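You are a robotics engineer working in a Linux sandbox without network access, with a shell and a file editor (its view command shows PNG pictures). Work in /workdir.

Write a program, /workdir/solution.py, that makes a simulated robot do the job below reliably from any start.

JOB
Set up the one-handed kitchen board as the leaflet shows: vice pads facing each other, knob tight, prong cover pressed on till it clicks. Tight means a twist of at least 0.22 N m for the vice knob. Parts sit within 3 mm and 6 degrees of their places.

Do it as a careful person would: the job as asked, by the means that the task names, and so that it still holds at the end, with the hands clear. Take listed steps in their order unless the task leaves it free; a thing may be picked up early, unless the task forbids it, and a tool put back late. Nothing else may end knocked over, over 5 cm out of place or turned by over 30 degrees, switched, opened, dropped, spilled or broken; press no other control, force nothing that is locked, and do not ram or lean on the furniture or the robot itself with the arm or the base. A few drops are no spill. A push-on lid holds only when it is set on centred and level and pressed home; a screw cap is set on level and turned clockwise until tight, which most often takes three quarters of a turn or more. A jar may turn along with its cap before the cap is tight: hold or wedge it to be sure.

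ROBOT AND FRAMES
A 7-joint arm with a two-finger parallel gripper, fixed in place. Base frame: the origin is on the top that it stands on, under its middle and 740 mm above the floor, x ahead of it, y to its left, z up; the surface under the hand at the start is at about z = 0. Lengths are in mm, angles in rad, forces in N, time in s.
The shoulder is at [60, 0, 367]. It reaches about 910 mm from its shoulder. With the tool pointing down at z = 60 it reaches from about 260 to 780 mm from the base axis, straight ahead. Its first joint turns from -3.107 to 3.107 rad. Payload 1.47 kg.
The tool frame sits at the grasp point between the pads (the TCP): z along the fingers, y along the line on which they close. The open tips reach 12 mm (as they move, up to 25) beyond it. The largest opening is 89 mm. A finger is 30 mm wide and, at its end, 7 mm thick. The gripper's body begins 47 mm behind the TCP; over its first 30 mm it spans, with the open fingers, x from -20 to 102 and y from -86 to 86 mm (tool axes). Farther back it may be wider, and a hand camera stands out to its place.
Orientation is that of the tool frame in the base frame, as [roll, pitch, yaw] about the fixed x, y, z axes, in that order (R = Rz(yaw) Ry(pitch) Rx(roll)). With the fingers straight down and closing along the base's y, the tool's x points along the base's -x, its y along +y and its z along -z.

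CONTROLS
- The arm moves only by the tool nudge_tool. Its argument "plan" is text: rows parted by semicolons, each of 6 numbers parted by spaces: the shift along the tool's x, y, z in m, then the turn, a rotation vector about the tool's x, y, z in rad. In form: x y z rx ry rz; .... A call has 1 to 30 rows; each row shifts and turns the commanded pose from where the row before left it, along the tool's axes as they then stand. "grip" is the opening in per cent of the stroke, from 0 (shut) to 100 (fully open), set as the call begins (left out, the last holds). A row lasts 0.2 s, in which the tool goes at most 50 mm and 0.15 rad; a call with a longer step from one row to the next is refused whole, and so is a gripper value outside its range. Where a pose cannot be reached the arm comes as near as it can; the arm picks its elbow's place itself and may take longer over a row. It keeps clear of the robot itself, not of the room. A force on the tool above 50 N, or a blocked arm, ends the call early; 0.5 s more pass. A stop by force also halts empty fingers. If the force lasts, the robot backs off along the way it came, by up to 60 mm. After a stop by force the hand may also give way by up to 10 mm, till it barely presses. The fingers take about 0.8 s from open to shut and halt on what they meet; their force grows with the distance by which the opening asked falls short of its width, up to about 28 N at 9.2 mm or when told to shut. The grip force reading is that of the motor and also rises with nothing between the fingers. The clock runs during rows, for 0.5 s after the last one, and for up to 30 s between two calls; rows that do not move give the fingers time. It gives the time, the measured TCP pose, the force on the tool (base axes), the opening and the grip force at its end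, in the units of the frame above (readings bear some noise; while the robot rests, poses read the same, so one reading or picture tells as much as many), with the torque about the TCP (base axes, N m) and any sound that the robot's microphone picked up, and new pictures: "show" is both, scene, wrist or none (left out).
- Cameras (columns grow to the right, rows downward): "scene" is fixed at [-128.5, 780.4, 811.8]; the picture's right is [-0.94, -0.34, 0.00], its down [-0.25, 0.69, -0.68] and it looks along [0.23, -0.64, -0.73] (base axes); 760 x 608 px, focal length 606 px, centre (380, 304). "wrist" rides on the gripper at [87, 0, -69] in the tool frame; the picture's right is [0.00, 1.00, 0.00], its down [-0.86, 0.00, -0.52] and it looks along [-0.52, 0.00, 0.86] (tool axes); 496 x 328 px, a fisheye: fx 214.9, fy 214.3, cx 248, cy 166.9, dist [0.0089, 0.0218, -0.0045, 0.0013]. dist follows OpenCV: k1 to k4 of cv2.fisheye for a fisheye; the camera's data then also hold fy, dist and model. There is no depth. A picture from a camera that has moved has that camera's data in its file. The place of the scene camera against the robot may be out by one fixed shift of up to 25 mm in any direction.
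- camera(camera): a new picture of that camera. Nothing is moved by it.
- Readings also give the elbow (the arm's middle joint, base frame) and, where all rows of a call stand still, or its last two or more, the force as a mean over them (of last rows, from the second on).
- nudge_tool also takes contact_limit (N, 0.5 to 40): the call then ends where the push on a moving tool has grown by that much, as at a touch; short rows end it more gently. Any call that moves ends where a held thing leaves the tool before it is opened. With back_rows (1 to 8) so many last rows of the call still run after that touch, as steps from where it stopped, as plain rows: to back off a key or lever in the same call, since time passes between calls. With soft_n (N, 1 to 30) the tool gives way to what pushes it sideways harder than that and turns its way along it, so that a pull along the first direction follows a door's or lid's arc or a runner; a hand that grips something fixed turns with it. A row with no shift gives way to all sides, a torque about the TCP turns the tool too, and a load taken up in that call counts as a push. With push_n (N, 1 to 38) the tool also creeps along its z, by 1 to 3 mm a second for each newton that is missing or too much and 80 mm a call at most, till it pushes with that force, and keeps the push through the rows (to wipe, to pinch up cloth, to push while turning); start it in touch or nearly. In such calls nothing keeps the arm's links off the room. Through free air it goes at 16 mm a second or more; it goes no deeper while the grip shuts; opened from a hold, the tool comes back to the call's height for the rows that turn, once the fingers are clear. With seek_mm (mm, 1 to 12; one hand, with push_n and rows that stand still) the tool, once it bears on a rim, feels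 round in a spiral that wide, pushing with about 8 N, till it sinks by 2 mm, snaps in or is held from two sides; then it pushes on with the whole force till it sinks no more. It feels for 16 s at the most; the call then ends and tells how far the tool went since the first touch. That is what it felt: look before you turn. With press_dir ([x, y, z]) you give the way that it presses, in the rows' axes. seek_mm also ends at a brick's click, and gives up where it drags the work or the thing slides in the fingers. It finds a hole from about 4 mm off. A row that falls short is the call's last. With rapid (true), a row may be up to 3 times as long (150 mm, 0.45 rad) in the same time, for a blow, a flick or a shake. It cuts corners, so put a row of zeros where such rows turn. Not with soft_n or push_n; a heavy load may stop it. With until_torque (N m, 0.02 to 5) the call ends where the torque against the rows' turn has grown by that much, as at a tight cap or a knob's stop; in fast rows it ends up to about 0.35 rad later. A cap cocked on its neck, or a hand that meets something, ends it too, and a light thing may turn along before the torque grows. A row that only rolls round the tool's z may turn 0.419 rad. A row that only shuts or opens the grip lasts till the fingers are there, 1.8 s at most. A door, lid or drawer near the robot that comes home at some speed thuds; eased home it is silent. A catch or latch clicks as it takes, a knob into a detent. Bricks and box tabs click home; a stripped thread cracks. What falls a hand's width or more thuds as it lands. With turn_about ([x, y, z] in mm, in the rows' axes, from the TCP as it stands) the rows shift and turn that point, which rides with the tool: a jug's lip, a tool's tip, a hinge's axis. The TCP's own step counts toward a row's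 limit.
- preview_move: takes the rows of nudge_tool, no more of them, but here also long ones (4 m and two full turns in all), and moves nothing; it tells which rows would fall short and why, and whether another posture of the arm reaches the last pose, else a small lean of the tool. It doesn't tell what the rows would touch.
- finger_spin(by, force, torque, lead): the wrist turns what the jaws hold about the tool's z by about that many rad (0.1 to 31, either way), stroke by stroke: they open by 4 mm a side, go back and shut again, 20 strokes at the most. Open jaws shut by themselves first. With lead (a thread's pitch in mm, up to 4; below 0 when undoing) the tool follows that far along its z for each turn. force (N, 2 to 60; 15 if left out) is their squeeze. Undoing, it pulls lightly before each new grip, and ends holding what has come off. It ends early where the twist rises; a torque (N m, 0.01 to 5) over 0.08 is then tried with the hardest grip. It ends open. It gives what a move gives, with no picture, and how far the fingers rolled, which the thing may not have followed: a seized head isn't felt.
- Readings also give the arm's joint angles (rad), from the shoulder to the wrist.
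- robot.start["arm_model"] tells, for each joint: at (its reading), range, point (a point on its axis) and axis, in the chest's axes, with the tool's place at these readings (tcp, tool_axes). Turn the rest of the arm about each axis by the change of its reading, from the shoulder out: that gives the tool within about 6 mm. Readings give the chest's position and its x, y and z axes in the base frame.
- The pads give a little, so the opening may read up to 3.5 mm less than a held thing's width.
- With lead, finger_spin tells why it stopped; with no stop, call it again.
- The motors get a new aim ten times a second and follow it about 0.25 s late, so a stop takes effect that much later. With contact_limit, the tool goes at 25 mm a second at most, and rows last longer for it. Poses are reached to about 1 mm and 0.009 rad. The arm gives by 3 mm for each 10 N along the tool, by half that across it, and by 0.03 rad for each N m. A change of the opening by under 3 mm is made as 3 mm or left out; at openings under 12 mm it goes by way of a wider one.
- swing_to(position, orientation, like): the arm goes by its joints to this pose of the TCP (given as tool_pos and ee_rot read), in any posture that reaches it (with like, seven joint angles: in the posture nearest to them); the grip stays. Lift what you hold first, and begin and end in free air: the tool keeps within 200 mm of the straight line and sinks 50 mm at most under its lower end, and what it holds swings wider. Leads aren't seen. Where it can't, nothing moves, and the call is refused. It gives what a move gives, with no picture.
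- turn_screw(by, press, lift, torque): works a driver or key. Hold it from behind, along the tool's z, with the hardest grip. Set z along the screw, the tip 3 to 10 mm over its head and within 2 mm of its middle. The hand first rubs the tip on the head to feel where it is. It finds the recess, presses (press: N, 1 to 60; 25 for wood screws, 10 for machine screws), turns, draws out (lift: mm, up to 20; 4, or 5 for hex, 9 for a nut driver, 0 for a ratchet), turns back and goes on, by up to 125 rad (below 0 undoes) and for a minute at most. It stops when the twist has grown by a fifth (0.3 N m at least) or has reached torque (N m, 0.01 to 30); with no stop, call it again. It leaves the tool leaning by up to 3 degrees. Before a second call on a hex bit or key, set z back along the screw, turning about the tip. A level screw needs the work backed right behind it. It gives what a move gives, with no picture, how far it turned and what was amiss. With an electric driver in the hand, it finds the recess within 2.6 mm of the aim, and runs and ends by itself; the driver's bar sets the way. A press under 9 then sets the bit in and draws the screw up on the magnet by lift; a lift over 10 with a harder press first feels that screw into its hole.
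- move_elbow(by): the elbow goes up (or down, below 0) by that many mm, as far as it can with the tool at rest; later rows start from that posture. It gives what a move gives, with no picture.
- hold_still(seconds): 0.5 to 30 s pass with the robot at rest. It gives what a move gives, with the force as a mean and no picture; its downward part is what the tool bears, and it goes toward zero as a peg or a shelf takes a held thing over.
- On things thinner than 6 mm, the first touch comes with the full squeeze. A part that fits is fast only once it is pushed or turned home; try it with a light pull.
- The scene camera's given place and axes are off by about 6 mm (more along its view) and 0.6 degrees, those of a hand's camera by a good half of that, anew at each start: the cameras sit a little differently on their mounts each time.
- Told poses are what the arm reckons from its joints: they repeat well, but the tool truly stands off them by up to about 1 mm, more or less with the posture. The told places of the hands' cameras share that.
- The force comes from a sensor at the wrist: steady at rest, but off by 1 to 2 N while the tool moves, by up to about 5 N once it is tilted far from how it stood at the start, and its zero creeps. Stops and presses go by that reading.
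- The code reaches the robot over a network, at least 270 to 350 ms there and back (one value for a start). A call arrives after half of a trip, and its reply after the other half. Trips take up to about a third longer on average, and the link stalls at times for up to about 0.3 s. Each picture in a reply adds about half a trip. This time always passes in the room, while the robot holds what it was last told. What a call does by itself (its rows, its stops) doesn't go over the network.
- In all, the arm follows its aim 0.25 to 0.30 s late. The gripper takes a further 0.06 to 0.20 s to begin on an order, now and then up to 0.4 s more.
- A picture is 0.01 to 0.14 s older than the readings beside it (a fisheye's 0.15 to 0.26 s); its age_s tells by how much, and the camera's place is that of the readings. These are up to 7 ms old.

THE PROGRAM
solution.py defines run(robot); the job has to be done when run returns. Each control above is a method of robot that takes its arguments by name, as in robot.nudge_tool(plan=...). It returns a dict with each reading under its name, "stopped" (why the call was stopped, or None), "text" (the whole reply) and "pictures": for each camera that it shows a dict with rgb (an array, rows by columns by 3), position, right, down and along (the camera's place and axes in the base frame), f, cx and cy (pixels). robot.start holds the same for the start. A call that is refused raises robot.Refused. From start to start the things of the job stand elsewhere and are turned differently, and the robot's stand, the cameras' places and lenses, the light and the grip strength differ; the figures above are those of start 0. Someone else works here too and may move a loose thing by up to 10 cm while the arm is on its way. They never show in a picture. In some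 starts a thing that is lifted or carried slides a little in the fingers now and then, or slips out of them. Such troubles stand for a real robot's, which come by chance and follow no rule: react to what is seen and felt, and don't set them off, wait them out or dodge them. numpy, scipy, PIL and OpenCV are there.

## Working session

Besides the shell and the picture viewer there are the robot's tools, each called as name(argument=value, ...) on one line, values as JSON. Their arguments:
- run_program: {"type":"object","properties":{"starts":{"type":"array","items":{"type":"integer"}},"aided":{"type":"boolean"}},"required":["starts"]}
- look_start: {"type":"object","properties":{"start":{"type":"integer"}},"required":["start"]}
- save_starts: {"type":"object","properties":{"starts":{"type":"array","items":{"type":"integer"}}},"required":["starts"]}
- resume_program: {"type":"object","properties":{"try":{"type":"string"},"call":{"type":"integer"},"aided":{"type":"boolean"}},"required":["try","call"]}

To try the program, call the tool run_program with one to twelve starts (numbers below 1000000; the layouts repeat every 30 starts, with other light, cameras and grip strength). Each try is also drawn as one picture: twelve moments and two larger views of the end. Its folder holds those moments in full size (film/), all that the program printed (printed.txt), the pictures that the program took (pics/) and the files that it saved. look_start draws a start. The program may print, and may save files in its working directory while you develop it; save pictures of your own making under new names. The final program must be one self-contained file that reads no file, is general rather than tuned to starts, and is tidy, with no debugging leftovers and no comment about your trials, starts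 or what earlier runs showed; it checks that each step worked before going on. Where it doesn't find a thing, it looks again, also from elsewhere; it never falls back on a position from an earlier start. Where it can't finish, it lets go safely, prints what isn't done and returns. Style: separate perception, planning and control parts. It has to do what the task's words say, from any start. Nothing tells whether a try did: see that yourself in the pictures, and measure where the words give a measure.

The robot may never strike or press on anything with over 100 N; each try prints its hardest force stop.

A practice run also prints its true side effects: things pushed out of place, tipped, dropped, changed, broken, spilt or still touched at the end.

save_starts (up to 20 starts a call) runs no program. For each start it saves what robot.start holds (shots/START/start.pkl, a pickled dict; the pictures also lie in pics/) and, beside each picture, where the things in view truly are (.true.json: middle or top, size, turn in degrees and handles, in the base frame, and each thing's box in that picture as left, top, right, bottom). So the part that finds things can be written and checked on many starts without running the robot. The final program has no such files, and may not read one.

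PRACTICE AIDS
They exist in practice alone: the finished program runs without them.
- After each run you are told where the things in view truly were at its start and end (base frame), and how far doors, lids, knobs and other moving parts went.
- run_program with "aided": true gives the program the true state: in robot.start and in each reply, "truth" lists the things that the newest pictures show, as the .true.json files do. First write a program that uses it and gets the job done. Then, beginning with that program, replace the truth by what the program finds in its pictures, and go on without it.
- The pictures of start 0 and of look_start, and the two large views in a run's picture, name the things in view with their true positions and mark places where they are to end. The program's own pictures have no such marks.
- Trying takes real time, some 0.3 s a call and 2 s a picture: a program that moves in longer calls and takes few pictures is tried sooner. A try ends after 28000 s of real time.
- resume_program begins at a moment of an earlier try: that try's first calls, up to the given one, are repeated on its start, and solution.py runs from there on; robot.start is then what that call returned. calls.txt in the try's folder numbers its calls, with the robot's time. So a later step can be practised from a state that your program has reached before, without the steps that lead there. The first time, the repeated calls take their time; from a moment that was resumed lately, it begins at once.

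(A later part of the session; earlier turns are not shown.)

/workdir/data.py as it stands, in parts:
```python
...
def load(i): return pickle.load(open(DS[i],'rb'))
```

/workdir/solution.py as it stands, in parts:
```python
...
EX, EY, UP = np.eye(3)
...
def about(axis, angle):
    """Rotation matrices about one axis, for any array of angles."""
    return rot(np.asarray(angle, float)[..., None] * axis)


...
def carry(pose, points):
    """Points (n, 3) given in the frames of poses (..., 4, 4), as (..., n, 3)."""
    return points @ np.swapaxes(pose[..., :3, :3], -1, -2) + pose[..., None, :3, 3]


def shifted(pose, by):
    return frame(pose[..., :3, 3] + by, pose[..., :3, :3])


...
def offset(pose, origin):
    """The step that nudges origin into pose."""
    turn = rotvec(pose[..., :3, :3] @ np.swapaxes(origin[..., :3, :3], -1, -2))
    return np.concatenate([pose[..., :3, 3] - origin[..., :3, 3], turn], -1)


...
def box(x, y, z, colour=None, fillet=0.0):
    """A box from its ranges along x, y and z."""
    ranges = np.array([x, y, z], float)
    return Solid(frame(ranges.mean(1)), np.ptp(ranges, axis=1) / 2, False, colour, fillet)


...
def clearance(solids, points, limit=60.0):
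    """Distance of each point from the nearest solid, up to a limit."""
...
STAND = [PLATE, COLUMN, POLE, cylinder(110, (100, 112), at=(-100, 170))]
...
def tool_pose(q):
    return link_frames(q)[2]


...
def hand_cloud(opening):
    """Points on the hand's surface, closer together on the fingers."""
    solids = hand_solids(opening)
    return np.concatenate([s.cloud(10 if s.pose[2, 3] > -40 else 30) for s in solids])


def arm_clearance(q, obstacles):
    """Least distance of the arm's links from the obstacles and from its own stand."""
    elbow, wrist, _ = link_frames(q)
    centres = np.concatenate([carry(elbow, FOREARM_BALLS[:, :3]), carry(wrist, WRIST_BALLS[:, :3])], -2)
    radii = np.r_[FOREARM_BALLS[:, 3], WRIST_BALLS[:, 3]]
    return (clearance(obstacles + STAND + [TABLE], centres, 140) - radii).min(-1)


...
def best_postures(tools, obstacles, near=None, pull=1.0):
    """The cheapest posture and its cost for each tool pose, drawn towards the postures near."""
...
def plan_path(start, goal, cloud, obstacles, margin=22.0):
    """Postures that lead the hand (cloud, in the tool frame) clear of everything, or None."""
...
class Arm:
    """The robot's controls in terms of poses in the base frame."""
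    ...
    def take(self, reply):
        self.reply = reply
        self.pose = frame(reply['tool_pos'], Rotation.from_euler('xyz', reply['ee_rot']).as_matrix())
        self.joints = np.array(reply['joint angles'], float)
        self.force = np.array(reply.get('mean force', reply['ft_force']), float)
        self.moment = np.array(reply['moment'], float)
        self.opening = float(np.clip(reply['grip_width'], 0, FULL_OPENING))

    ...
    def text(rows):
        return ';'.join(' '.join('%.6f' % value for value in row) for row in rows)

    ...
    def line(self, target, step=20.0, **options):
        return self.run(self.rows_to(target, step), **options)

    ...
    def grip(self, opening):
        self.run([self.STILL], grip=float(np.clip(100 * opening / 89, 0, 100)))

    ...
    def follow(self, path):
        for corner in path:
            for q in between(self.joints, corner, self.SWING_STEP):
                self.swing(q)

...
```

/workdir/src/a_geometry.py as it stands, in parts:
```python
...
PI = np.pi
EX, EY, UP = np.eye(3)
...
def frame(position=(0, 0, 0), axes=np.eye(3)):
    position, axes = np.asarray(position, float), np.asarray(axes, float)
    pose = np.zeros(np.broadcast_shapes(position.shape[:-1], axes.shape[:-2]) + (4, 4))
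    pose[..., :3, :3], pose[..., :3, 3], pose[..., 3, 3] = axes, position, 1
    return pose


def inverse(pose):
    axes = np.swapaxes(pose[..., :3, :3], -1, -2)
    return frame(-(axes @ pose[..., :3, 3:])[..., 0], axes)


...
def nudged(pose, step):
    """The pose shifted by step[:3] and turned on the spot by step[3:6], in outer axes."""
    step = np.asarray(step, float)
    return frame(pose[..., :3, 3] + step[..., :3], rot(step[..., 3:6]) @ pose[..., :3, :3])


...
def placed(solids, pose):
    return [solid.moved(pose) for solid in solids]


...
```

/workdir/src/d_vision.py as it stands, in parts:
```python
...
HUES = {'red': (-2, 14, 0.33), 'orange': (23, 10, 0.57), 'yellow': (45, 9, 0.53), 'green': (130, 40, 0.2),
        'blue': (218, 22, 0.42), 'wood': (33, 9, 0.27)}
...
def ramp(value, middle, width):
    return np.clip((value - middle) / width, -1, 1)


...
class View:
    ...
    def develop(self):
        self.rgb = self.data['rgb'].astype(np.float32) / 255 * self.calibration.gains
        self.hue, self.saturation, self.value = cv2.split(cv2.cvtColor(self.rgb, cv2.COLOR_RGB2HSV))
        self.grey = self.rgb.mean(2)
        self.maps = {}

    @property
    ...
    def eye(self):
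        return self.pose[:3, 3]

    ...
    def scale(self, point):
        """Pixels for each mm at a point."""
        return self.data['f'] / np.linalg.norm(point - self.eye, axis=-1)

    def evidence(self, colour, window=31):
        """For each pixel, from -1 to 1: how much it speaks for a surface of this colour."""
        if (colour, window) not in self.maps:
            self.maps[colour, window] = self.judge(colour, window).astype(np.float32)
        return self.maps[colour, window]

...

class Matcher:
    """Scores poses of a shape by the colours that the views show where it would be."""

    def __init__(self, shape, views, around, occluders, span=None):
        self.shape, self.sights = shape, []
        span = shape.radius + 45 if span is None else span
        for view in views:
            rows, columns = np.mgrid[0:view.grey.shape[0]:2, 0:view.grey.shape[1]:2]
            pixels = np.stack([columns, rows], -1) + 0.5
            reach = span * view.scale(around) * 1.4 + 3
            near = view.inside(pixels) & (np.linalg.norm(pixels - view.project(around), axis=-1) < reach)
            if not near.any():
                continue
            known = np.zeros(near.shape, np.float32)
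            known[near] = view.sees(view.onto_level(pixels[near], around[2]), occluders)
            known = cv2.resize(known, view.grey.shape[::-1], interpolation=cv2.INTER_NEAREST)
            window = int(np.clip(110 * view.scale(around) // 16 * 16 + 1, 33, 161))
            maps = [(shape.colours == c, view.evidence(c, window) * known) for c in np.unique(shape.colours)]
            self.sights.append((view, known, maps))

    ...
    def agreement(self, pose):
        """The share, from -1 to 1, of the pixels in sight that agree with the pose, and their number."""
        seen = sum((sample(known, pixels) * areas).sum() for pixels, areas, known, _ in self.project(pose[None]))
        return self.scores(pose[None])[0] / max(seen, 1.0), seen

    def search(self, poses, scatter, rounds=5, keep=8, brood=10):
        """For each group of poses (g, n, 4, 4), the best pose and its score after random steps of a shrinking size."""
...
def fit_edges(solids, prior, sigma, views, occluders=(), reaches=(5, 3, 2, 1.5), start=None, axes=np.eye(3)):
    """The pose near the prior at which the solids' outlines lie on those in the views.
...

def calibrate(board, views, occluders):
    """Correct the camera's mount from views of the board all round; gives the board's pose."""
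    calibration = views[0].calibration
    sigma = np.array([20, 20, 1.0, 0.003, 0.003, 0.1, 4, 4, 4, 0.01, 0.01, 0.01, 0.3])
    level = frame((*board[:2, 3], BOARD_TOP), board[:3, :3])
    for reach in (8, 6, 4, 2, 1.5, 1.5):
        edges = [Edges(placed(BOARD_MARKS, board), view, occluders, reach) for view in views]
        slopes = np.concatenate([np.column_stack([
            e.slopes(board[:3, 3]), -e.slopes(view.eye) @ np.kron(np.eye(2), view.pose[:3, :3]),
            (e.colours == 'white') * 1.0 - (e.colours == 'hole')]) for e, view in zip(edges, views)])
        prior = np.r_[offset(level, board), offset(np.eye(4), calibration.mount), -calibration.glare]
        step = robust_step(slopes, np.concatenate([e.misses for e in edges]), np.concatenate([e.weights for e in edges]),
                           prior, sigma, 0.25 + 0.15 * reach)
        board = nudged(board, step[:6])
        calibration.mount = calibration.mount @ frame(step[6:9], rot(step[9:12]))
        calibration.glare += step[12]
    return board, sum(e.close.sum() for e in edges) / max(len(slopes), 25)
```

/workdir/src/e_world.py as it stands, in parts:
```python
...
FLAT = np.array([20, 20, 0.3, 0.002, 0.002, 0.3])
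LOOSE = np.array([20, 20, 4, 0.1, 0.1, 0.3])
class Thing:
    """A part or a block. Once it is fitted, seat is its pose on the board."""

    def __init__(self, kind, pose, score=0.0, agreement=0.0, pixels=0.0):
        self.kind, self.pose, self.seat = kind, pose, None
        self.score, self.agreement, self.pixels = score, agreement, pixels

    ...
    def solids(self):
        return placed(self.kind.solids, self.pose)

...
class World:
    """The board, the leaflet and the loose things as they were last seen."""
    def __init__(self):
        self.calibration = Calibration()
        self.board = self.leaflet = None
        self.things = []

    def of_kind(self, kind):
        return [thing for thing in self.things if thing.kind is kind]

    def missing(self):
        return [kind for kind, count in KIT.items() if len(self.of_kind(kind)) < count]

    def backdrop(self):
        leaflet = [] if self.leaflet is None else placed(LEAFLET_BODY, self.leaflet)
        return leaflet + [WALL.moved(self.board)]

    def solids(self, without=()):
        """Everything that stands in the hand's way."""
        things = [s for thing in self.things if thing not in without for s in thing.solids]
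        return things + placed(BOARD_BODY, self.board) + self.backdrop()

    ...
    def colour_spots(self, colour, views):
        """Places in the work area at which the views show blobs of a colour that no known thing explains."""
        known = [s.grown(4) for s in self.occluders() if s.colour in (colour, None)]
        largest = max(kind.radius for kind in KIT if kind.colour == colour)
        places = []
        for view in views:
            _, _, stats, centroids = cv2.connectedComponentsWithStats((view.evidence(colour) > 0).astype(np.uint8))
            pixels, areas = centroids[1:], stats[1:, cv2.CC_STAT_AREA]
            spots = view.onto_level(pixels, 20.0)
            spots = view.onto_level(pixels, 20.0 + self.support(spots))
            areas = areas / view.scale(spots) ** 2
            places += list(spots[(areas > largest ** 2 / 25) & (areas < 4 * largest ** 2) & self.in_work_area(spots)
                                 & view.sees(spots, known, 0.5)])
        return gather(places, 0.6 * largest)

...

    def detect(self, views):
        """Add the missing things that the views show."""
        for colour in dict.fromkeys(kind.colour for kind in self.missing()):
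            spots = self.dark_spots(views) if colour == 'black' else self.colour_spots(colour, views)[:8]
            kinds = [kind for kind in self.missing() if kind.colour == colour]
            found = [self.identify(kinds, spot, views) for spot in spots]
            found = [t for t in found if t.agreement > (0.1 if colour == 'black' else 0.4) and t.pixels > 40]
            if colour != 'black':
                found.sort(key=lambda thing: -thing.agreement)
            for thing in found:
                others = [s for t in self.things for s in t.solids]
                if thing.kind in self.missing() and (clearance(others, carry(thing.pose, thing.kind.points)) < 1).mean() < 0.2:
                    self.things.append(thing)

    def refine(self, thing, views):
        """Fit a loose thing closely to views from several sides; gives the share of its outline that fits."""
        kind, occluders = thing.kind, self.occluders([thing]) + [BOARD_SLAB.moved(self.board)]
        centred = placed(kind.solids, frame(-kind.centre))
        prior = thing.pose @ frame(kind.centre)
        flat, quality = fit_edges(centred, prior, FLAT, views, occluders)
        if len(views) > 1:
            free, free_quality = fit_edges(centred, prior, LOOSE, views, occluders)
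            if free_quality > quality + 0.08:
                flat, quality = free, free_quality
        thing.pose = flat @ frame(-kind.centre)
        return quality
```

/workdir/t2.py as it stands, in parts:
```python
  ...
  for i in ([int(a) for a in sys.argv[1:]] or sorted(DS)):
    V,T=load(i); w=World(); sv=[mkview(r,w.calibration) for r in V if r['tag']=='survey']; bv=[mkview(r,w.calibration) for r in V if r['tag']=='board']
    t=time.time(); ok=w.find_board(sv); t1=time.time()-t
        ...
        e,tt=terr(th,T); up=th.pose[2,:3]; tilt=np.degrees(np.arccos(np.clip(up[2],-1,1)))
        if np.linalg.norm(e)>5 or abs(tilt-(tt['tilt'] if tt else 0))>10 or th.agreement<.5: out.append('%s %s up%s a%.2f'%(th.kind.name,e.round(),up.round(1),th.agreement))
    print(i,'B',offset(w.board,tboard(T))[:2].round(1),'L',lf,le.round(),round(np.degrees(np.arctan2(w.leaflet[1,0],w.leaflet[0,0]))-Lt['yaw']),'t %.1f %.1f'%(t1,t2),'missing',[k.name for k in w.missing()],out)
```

View /workdir/v/a.png

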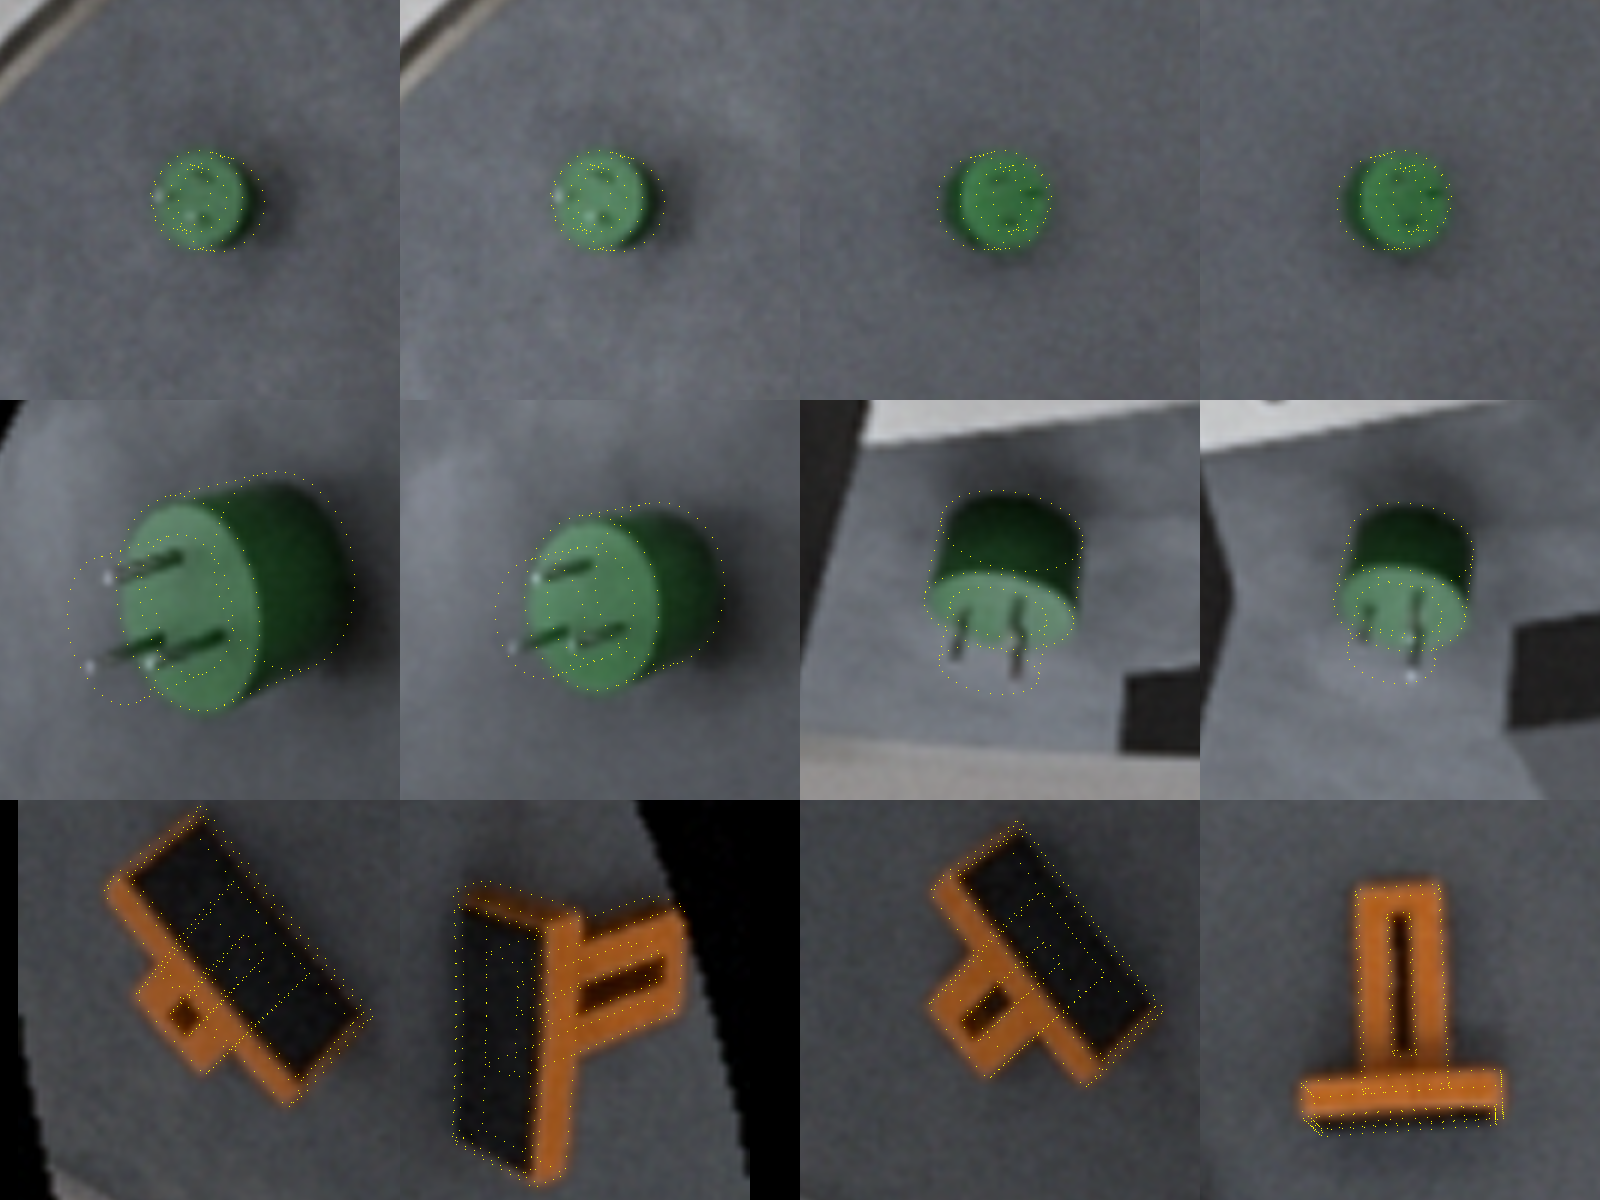

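```bash
cd /workdir && python - <<'E'
p='src/d_vision.py'; s=open(p).read()
i=s.index("    def evidence(self, colour, window=31):"); j=s.index("class Matcher:")
s=s[:i]+'''    def tint(self, colour):
        """For each pixel, from -1 to 1: how much it speaks for this hue. Deep shade says little."""
        if colour not in self.tints:
            middle, width, least = HUES[colour]
            tests = [ramp(-np.abs((self.hue - middle + 180) % 360 - 180), -width, 3),
                     ramp(self.saturation, least, 0.08), ramp(self.chroma, 0.05, 0.02)]
            if colour == 'wood':
                tests += [ramp(-self.saturation, -0.62, 0.06), ramp(self.chroma, 0.1, 0.03)]
            self.tints[colour] = np.maximum(np.minimum.reduce(tests), -np.clip((self.value - 0.1) / 0.12, 0.05, 1))
        return self.tints[colour]

    def evidence(self, colour, region):
        """The same for any colour of a model; greys are judged against the plain ground in a region."""
        if colour in HUES:
            return self.tint(colour)
        if colour in ('white', 'dim'):
            light = self.rgb.min(2)
            white = ramp(light / np.percentile(light, 95), 0.62, 0.12)
            return white if colour == 'white' else -white
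        if colour == 'hole':
            return np.full_like(self.grey, 0.5)
        plain = ramp(-self.chroma, -0.1, 0.03)
        ground = np.median(np.r_[self.value[region & (plain > 0)], 0.4])
        contrast = np.log((self.value + 0.03) / (ground + 0.03))
        if colour == 'steel':
            contrast = np.abs(contrast) if ground > 0.65 else contrast
            return np.minimum(np.clip(contrast / 0.15 - 0.7, -0.7, 1.5), plain + 0.5)
        return np.minimum(np.clip(-contrast / 0.3 - (0.4 if colour == 'sheen' else 0.9), -1, 0.7), plain)


'''+s[j:]
s=s.replace("""        self.grey = self.rgb.mean(2)
        self.maps = {}
""","""        self.grey, self.chroma = self.rgb.mean(2), self.value * self.saturation
        self.tints = {}
""")
s=s.replace("""            window = int(np.clip(110 * view.scale(around) // 16 * 16 + 1, 33, 161))
            maps = [(shape.colours == c, view.evidence(c, window) * known) for c in np.unique(shape.colours)]
""","""            maps = [(shape.colours == c, (view.evidence(c, known > 0) * known).astype(np.float32))
                    for c in np.unique(shape.colours)]
""")
s=s.replace('''def calibrate(board''','''def fit_part(kind, pose, tight, loose, views, occluders, axes=np.eye(3)):
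    """Fit a part within the tight spread, or within the loose one where that fits clearly better."""
    centred, prior = placed(kind.solids, frame(-kind.centre)), pose @ frame(kind.centre)
    pose, quality = fit_edges(centred, prior, tight, views, occluders, axes=axes)
    if loose is not None:
        free, free_quality = fit_edges(centred, prior, loose, views, occluders, (8, 5, 3, 2, 1.5), axes=axes)
        if free_quality > quality + 0.08:
            pose, quality = free, free_quality
    return pose @ frame(-kind.centre), quality


def calibrate(board''')
open(p,'w').write(s)

p='src/e_world.py'; s=open(p).read()
s=s.replace("view.evidence(colour) > 0","view.tint(colour) > 0")
i=s.index("        things = []\n        for _, rank, matcher"); j=s.index("    def detect(")
s=s[:i]+'''        things = []
        for _, rank, matcher, pose, scatter in sorted(guesses, key=lambda guess: -guess[0])[:6]:
            kind, body = matcher.shape, matcher.shape.solids[0].pose
            pose = matcher.search(pose[None, None], scatter * 0.35, keep=2)[0][0]
            pose, quality = fit_part(kind, pose, FLAT, None if kind.round else LOOSE, views, occluders)
            twin = nudged(pose @ body, np.r_[0, 0, 0, PI * UP]) @ inverse(body)
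            pose = max([pose, twin], key=lambda candidate: matcher.agreement(candidate)[0])
            things.append(Thing(kind, pose, quality - 0.03 * rank, *matcher.agreement(pose)))
        most = max(1.0, *(thing.agreement * thing.pixels for thing in things))
        return max(things, key=lambda thing: thing.quality + thing.agreement * thing.pixels / most)

'''+s[j:]
s=s.replace("score=0.0, agreement","quality=0.0, agreement").replace("self.score, self.agreement, self.pixels = score, agreement","self.quality, self.agreement, self.pixels = quality, agreement")
s=s[:s.index("    def refine(")]
s=s.replace("""            if colour != 'black':
                found.sort(key=lambda thing: -thing.agreement)
            for thing in found:""","""            for thing in sorted(found, key=lambda thing: -thing.agreement - thing.quality):""")
open(p,'w').write(s)
p='t2.py'; s=open(p).read()
s=s.replace("a%.2f'%(th.kind.name,e.round(),up.round(1),th.agreement))","a%.2f q%.2f'%(th.kind.name,e.round(),up.round(1),th.agreement,th.quality))").replace("or th.agreement<.5","or th.agreement<.5 or th.quality<.6")
s=s.replace("V,T=load(i); w=World();","V,T=load(i); V=[r for k,r in enumerate(V) if k==0 or r['tool_pos']!=V[k-1]['tool_pos'] or r['ee_rot']!=V[k-1]['ee_rot']]; w=World();")
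open(p,'w').write(s)
E
export OMP_NUM_THREADS=1 OPENBLAS_NUM_THREADS=1; (python t2.py 0 2 3 4 5 6 9 10 12 > /tmp/a.txt 2>&1 & python t2.py 13 16 17 18 19 20 21 22 29 > /tmp/b.txt 2>&1; wait; cat /tmp/a.txt /tmp/b.txt)
```

```text
0 B [-0.5 -0. ] L True [-6. 95.] 0 t 3.5 18.8 missing [] []
2 B [-0.8  0.7] L True [-2. 87.] -1 t 3.7 20.4 missing [] []
3 B [ 0.1 -0. ] L True [ -0. 100.] 0 t 2.9 21.7 missing [] []
4 B [-0.1 -0.2] L True [ 1. 90.] 0 t 3.2 20.3 missing [] ['fixed vice jaw [-13.   0.  -0.] up[ 0. -1.  0.] a0.92 q0.90']
5 B [-0.   0.3] L True [  3. 103.] 0 t 2.6 22.5 missing [] []
6 B [-0.  -0.2] L True [ 4. 97.] 0 t 2.8 20.2 missing [] []
9 B [-0.1 -0. ] L True [ -0. 103.] 0 t 5.7 23.3 missing ['fixed vice jaw'] []
10 B [-0.2 -0. ] L True [ 1. 98.] 0 t 3.8 22.3 missing [] []
12 B [0.4 0.5] L True [-4. 98.] 1 t 3.7 22.0 missing [] ['prong holder [-1.  1. -1.] up[ 0. -0.  1.] a0.72 q0.59']
13 B [ 0.  -0.1] L True [-6. 96.] 0 t 3.0 17.3 missing [] []
16 B [ 0.1 -0.2] L True [ 3. 99.] -1 t 2.5 25.2 missing [] ['long bread guard [-2.  6. -4.] up[-0.  0.  1.] a0.77 q0.97', 'fixed vice jaw [-0.  0. -1.] up[ 0. -1.  0.] a0.46 q0.93']
17 B [-0.4  0.1] L True [-4. 95.] 0 t 2.6 20.6 missing [] []
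18 B [-0.4 -0.4] L True [-2. 96.] 1 t 3.2 19.2 missing [] ['fixed vice jaw [ 0.  0. -0.] up[-0. -1. -0.] a0.50 q0.73']
19 B [-0.6 -0.9] L True [-0. 93.] 1 t 4.7 20.7 missing [] ['prong holder [-1. -1. -1.] up[ 0. -0.  1.] a0.65 q0.59']
20 B [-0.2  0.1] L True [ 5. 93.] -1 t 4.7 22.2 missing [] []
21 B [-0.2 -0.5] L True [ 4. 97.] -1 t 4.2 22.1 missing [] []
22 B [-0.1 -0.1] L True [-0. 96.] -1 t 3.3 19.6 missing [] []
29 B [0.3 0. ] L True [-4. 93.] 0 t 4.0 19.5 missing [] []
```

```bash
cd /workdir && cat > dev_x.py <<'E'
def run(robot):
    arm=Arm(robot)
    arm.line(shifted(arm.pose,(0,0,max(0,380-arm.pose[2,3]))),40)
    for opening,head,y in ((12,PI/2,125),(40,PI/2,125),(80,PI/2,125),(22,0,125),(22,0,0)):
        arm.grip(opening)
        P=frame((270,y,150),about(UP,head)@np.diag([1.,-1,-1]))
        q,c=best_postures(P[None],[]); arm.follow(plan_path(arm.joints,q[0],hand_cloud(88),[box((440,900),(-500,500),(0,280))]))
        out=[]
        for z in (50,55,60,64,67,70,73,76,80,85,90,100,110):
            lo,hi=130,260
            while hi-lo>1:
                x=(lo+hi)//2
                R=arm.pose[:3,:3]
                rows=[np.r_[(np.array([x,y,150])-arm.pose[:3,3])@R/1000,0,0,0],np.r_[np.array([0,0,z-150])@R/1000,0,0,0]]
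                t=robot.preview_move(plan=arm.text(rows))['text']
                if 'fall short' in t: lo=x; bad=t
                else: hi=x
            Q=frame((hi,y,z),R)
            out.append('%d:%d(%.0f)'%(z,hi,clearance(STAND,carry(Q,hand_cloud(arm.opening))).min()))
        print(arm.opening,head,y,' '.join(out))
    print(bad)
E
cat src/*.py dev_x.py > solution.py
```

```text
(no output)
```

run_program(starts=[7])

```text
start 7: the program crashed; ended at 125 s after 382 calls; force stops 0; side effects: none; picture: runs/017_start7/film.png
truly, at the start (base frame, mm): long bread guard middle [136.0, 461.0, 17.0], turned -71.0 degrees; short bread guard middle [50.0, 293.0, 17.0], turned 45.0 degrees; prong holder middle [184.0, 575.0, 23.0], turned 80.0 degrees; fixed vice jaw middle [431.0, 369.0, 10.0], turned -33.0 degrees; sliding vice jaw middle [437.0, -272.0, 17.0], turned -65.0 degrees; jar peg middle [237.0, -395.0, 27.0], turned -103.0 degrees; jar peg middle [324.0, -396.0, 27.0], turned 4.0 degrees; jar peg middle [141.0, -239.0, 27.0], turned -24.0 degrees; prong cover middle [367.0, 459.0, 19.0], turned -82.0 degrees; vice knob middle [302.0, -212.0, 14.0], turned -34.0 degrees; leaflet middle [532.0, 37.0, 133.0], turned -92.0 degrees; parts block middle [265.0, 340.0, 10.0], turned -90.0 degrees; one-handed kitchen board middle [290.0, 40.0, 26.0], turned -90.0 degrees
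truly, at the end (base frame, mm): long bread guard middle [136.0, 461.0, 17.0], turned -71.0 degrees; short bread guard middle [50.0, 293.0, 17.0], turned 45.0 degrees; prong holder middle [184.0, 575.0, 23.0], turned 80.0 degrees; fixed vice jaw middle [431.0, 369.0, 10.0], turned -33.0 degrees; sliding vice jaw middle [437.0, -272.0, 17.0], turned -65.0 degrees; jar peg middle [237.0, -395.0, 27.0], turned -103.0 degrees; jar peg middle [324.0, -396.0, 27.0], turned 4.0 degrees; jar peg middle [141.0, -239.0, 27.0], turned -24.0 degrees; prong cover middle [367.0, 459.0, 19.0], turned -82.0 degrees; vice knob middle [302.0, -212.0, 14.0], turned -34.0 degrees; one-handed kitchen board middle [290.0, 40.0, 26.0], turned -90.0 degrees; parts block middle [265.0, 340.0, 10.0], turned -90.0 degrees; leaflet middle [532.0, 37.0, 133.0], turned -92.0 degrees; parts block middle [215.0, -245.0, 10.0], turned -90.0 degrees
11.9 1.5707963267948966 125 50:198(-3) 55:198(2) 60:196(7) 64:190(8) 67:187(5) 70:187(5) 73:186(4) 76:186(4) 80:186(7) 85:186(11) 90:187(16) 100:187(25) 110:187(29)
40.0 1.5707963267948966 125 50:209(7) 55:207(5) 60:200(4) 64:194(-2) 67:191(-5) 70:187(-4) 73:187(-1) 76:186(2) 80:186(6) 85:187(8) 90:187(8) 100:187(15) 110:187(16)
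79.9 1.5707963267948966 125 50:215(-3) 55:212(-4) 60:208(-5) 64:204(-1) 67:201(2) 70:199(0) 73:196(-3) 76:194(-3) 80:194(1) 85:194(2) 90:194(2) 100:194(5) 110:188(1)
22.0 0 125 50:187(27) 55:186(26) 60:187(27) 64:187(29) 67:187(30) 70:187(32) 73:187(32) 76:186(31) 80:186(31) 85:187(32) 90:187(32) 100:187(32) 110:187(32)
Traceback (most recent call last):
  File "solution.py", line 1170, in run
    q,c=best_postures(P[None],[]); arm.follow(plan_path(arm.joints,q[0],hand_cloud(88),[box((440,900),(-500,500),(0,280))]))
                                   ~~~~~~~~~~^^^^^^^^^^^^^^^^^^^^^^^^^^^^^^^^^^^^^^^^^^^^^^^^^^^^^^^^^^^^^^^^^^^^^^^^^^^^^^^
  File "solution.py", line 1155, in follow
    for corner in path:
                  ^^^^
TypeError: 'NoneType' object is not iterable
```

```bash
cd /workdir && cat > dev_x.py <<'E'
def run(robot):
    arm=Arm(robot)
    arm.line(shifted(arm.pose,(0,0,max(0,380-arm.pose[2,3]))),40)
    arm.grip(12)
    for head,y in ((PI/2,125),(-PI/2,125),(PI/2,175),(PI/2,225)):
        P=frame((205,y,130),about(UP,head)@np.diag([1.,-1,-1]))
        q,c=best_postures(P[None],[]); path=plan_path(arm.joints,q[0],hand_cloud(12),[box((440,900),(-500,500),(0,280))],10)
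        if path is None: print('no path',q,c); continue
        arm.follow(path); print(head,y,arm.joints,c)
        out=[]
        for z in (60,67,70,73,76,80,90,130):
            lo,hi=130,205;bad=''
            while hi-lo>1:
                x=(lo+hi)//2
                R=arm.pose[:3,:3]
                rows=[np.r_[(np.array([x,y,130])-arm.pose[:3,3])@R/1000,0,0,0],np.r_[np.array([0,0,z-130])@R/1000,0,0,0]]
                t=robot.preview_move(plan=arm.text(rows))['text']
                if 'fall short' in t: lo=x; bad=t
                else: hi=x
            Q=frame((hi,y,z),R)
            out.append('%d:%d(%.0f)'%(z,hi,clearance(STAND,carry(Q,hand_cloud(arm.opening))).min()))
            if z in(70,130): print('   ',bad[:330])
        print(' '.join(out))
E
cat src/*.py dev_x.py > solution.py
```

```text
(no output)
```

run_program(starts=[7])

```text
start 7: the program crashed; ended at 57 s after 117 calls; force stops 0; side effects: none; picture: runs/018_start7/film.png
truly, at the start (base frame, mm): long bread guard middle [136.0, 461.0, 17.0], turned -71.0 degrees; short bread guard middle [50.0, 293.0, 17.0], turned 45.0 degrees; prong holder middle [184.0, 575.0, 23.0], turned 80.0 degrees; fixed vice jaw middle [431.0, 369.0, 10.0], turned -33.0 degrees; sliding vice jaw middle [437.0, -272.0, 17.0], turned -65.0 degrees; jar peg middle [237.0, -395.0, 27.0], turned -103.0 degrees; jar peg middle [324.0, -396.0, 27.0], turned 4.0 degrees; jar peg middle [141.0, -239.0, 27.0], turned -24.0 degrees; prong cover middle [367.0, 459.0, 19.0], turned -82.0 degrees; vice knob middle [302.0, -212.0, 14.0], turned -34.0 degrees; leaflet middle [532.0, 37.0, 133.0], turned -92.0 degrees; parts block middle [265.0, 340.0, 10.0], turned -90.0 degrees; one-handed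 kitchen board middle [290.0, 40.0, 26.0], turned -90.0 degrees
truly, at the end (base frame, mm): long bread guard middle [136.0, 461.0, 17.0], turned -71.0 degrees; short bread guard middle [50.0, 293.0, 17.0], turned 45.0 degrees; prong holder middle [184.0, 575.0, 23.0], turned 80.0 degrees; fixed vice jaw middle [431.0, 369.0, 10.0], turned -33.0 degrees; sliding vice jaw middle [437.0, -272.0, 17.0], turned -65.0 degrees; jar peg middle [237.0, -395.0, 27.0], turned -103.0 degrees; jar peg middle [324.0, -396.0, 27.0], turned 4.0 degrees; jar peg middle [141.0, -239.0, 27.0], turned -24.0 degrees; prong cover middle [367.0, 459.0, 19.0], turned -82.0 degrees; vice knob middle [302.0, -212.0, 14.0], turned -34.0 degrees; one-handed kitchen board middle [290.0, 40.0, 26.0], turned -90.0 degrees; parts block middle [265.0, 340.0, 10.0], turned -90.0 degrees; leaflet middle [532.0, 37.0, 133.0], turned -92.0 degrees; parts block middle [215.0, -245.0, 10.0], turned -90.0 degrees
1.5707963267948966 125 [-1.007 -0.44   1.426  2.808 -2.271 -0.583  1.196] [2.70740968]
    would fall short: row 1 (row 1: the arm would meet the robot's body; short by 9.0 mm and 0.0 rad; no clear posture reaches the last pose from here; it does with the tool turned by [0.0, 0.262, 0.0] rad about the base axes)
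    would fall short: row 1 (row 1: the arm would meet the robot's body; short by 12.0 mm and 0.0 rad; another posture of the arm reaches the last pose)
60:198(7) 67:183(1) 70:182(-0) 73:182(-0) 76:183(1) 80:182(5) 90:182(15) 130:159(8)
-1.5707963267948966 125 [-0.991 -0.379  1.429  2.798 -2.349 -0.541 -1.862] [2.70733922]
    would fall short: row 1 (row 1: the arm would meet the robot's body; short by 9.0 mm and 0.0 rad; another posture of the arm reaches the last pose)
    would fall short: row 1 (row 1: the arm would meet the robot's body; short by 12.0 mm and 0.0 rad; another posture of the arm reaches the last pose)
60:196(7) 67:181(-1) 70:181(-1) 73:182(-0) 76:182(1) 80:181(5) 90:181(15) 130:157(6)
Traceback (most recent call last):
  File "solution.py", line 1172, in run
    arm.follow(path); print(head,y,arm.joints,c)
    ~~~~~~~~~~^^^^^^
  File "solution.py", line 1157, in follow
    self.swing(q)
    ~~~~~~~~~~^^^
  File "solution.py", line 1150, in swing
    self.swing(q, splits - 1)
    ~~~~~~~~~~^^^^^^^^^^^^^^^
  File "solution.py", line 1149, in swing
    self.swing((self.joints + q) / 2, splits - 1)
    ~~~~~~~~~~^^^^^^^^^^^^^^^^^^^^^^^^^^^^^^^^^^^
  File "solution.py", line 1148, in swing
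    raise Setback('the arm refused a swing') from None
<run_path>.Setback: the arm refused a swing
```

```bash
cd /workdir && cat > dev_x.py <<'E'
def run(robot):
    arm=Arm(robot)
    arm.line(shifted(arm.pose,(0,0,max(0,380-arm.pose[2,3]))),40)
    def ok(Q):
        c=offset(Q,arm.pose); R=arm.pose[:3,:3]
        t=robot.preview_move(plan=arm.text([np.r_[c[:3]@R/1000,c[3:]@R]]))['text']
        return 'fall short' not in t or 'another posture' in t
    for w,head,y,tilt in ((12,PI/2,175,0),(12,PI/2,150,0.3),(12,-PI/2,150,0.3),(12,PI/2,150,0.55),(76,PI/2,150,0.6),(22,0,150,0)):
        arm.grip(w); out=[]
        R=about(EX,-tilt)@about(UP,head)@np.diag([1.,-1,-1])
        for z in (50,58,64,67,70,73,76,80,90):
            lo,hi=130,230
            while hi-lo>1:
                x=(lo+hi)//2
                if ok(frame((x,y,z),R)): hi=x
                else: lo=x
            out.append('%d:%d(%.0f)'%(z,hi,clearance(STAND,carry(frame((hi,y,z),R),hand_cloud(arm.opening))).min()))
        print(w,head,y,tilt,' '.join(out))
    arm.grip(12)
    def swing(q,splits=2):
        pose=tool_pose(q)
        try: arm.take(robot.swing_to(position=pose[:3,3].tolist(),like=q.tolist(),orientation=Rotation.from_matrix(pose[:3,:3]).as_euler('xyz').tolist()))
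        except robot.Refused as e: print('refused',arm.joints,q.round(2),pose[:3,3].round(),arm_clearance(q,[]).round(),clearance(STAND,carry(pose,hand_cloud(12))).min().round(),e)
    arm.swing=swing
    for head,y in ((PI/2,125),(-PI/2,125),(PI/2,175),(PI/2,225)):
        P=frame((205,y,130),about(UP,head)@np.diag([1.,-1,-1]))
        q,c=best_postures(P[None],[]); path=plan_path(arm.joints,q[0],hand_cloud(12),[box((440,900),(-500,500),(0,280))],10)
        arm.follow(path); print(head,y,arm.joints,c)
E
cat src/*.py dev_x.py > solution.py
```

```text
(no output)
```

run_program(starts=[7])

```text
start 7: the program ran to its end; ended at 139 s after 382 calls; force stops 0; side effects: none; picture: runs/019_start7/film.png
truly, at the start (base frame, mm): long bread guard middle [136.0, 461.0, 17.0], turned -71.0 degrees; short bread guard middle [50.0, 293.0, 17.0], turned 45.0 degrees; prong holder middle [184.0, 575.0, 23.0], turned 80.0 degrees; fixed vice jaw middle [431.0, 369.0, 10.0], turned -33.0 degrees; sliding vice jaw middle [437.0, -272.0, 17.0], turned -65.0 degrees; jar peg middle [237.0, -395.0, 27.0], turned -103.0 degrees; jar peg middle [324.0, -396.0, 27.0], turned 4.0 degrees; jar peg middle [141.0, -239.0, 27.0], turned -24.0 degrees; prong cover middle [367.0, 459.0, 19.0], turned -82.0 degrees; vice knob middle [302.0, -212.0, 14.0], turned -34.0 degrees; leaflet middle [532.0, 37.0, 133.0], turned -92.0 degrees; parts block middle [265.0, 340.0, 10.0], turned -90.0 degrees; one-handed kitchen board middle [290.0, 40.0, 26.0], turned -90.0 degrees
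truly, at the end (base frame, mm): long bread guard middle [136.0, 461.0, 17.0], turned -71.0 degrees; short bread guard middle [50.0, 293.0, 17.0], turned 45.0 degrees; prong holder middle [184.0, 575.0, 23.0], turned 80.0 degrees; fixed vice jaw middle [431.0, 369.0, 10.0], turned -33.0 degrees; sliding vice jaw middle [437.0, -272.0, 17.0], turned -65.0 degrees; jar peg middle [237.0, -395.0, 27.0], turned -103.0 degrees; jar peg middle [324.0, -396.0, 27.0], turned 4.0 degrees; jar peg middle [141.0, -239.0, 27.0], turned -24.0 degrees; prong cover middle [367.0, 459.0, 19.0], turned -82.0 degrees; vice knob middle [302.0, -212.0, 14.0], turned -34.0 degrees; parts block middle [265.0, 340.0, 10.0], turned -90.0 degrees; one-handed kitchen board middle [290.0, 40.0, 26.0], turned -90.0 degrees; leaflet middle [532.0, 37.0, 133.0], turned -92.0 degrees
12 1.5707963267948966 175 0 50:196(-3) 58:196(5) 64:194(11) 67:187(5) 70:179(-3) 73:172(-2) 76:169(1) 80:166(1) 90:160(1)
12 1.5707963267948966 150 0.3 50:196(-6) 58:196(-3) 64:194(3) 67:191(6) 70:182(0) 73:173(-7) 76:170(-4) 80:166(-0) 90:160(-4)
12 -1.5707963267948966 150 0.3 50:196(-6) 58:196(-3) 64:194(3) 67:191(6) 70:181(-1) 73:173(-7) 76:169(-4) 80:165(-0) 90:158(-4)
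12 1.5707963267948966 150 0.55 50:196(-6) 58:196(-6) 64:196(-6) 67:196(-3) 70:194(-0) 73:188(3) 76:178(-4) 80:171(-6) 90:160(-5)
76 1.5707963267948966 150 0.6 50:220(0) 58:216(-4) 64:211(-9) 67:208(-6) 70:206(-8) 73:203(-8) 76:199(-5) 80:195(-2) 90:190(-3)
22 0 150 0 50:157(-3) 58:155(0) 64:154(-1) 67:154(-1) 70:154(-1) 73:154(-1) 76:155(0) 80:155(0) 90:154(-1)
1.5707963267948966 125 [-1.    -0.428  1.414  2.817 -2.274 -0.572  1.19 ] [2.70740968]
-1.5707963267948966 125 [-0.995 -0.391  1.428  2.8   -2.334 -0.552 -1.878] [2.70733922]
refused [ 0.047 -0.412  0.866  2.998 -0.173  0.232 -1.244] [ 0.39 -0.43  0.7   3.07  0.62  0.49 -1.08] [205. 175. 130.] 13.0 52.0 it found no way there; nothing moved
1.5707963267948966 175 [ 0.047 -0.412  0.866  2.998 -0.173  0.232 -1.244] [1.52204849]
1.5707963267948966 225 [ 1.018 -0.208 -0.024  2.962 -0.014  0.389 -0.565] [0.28558795]
```

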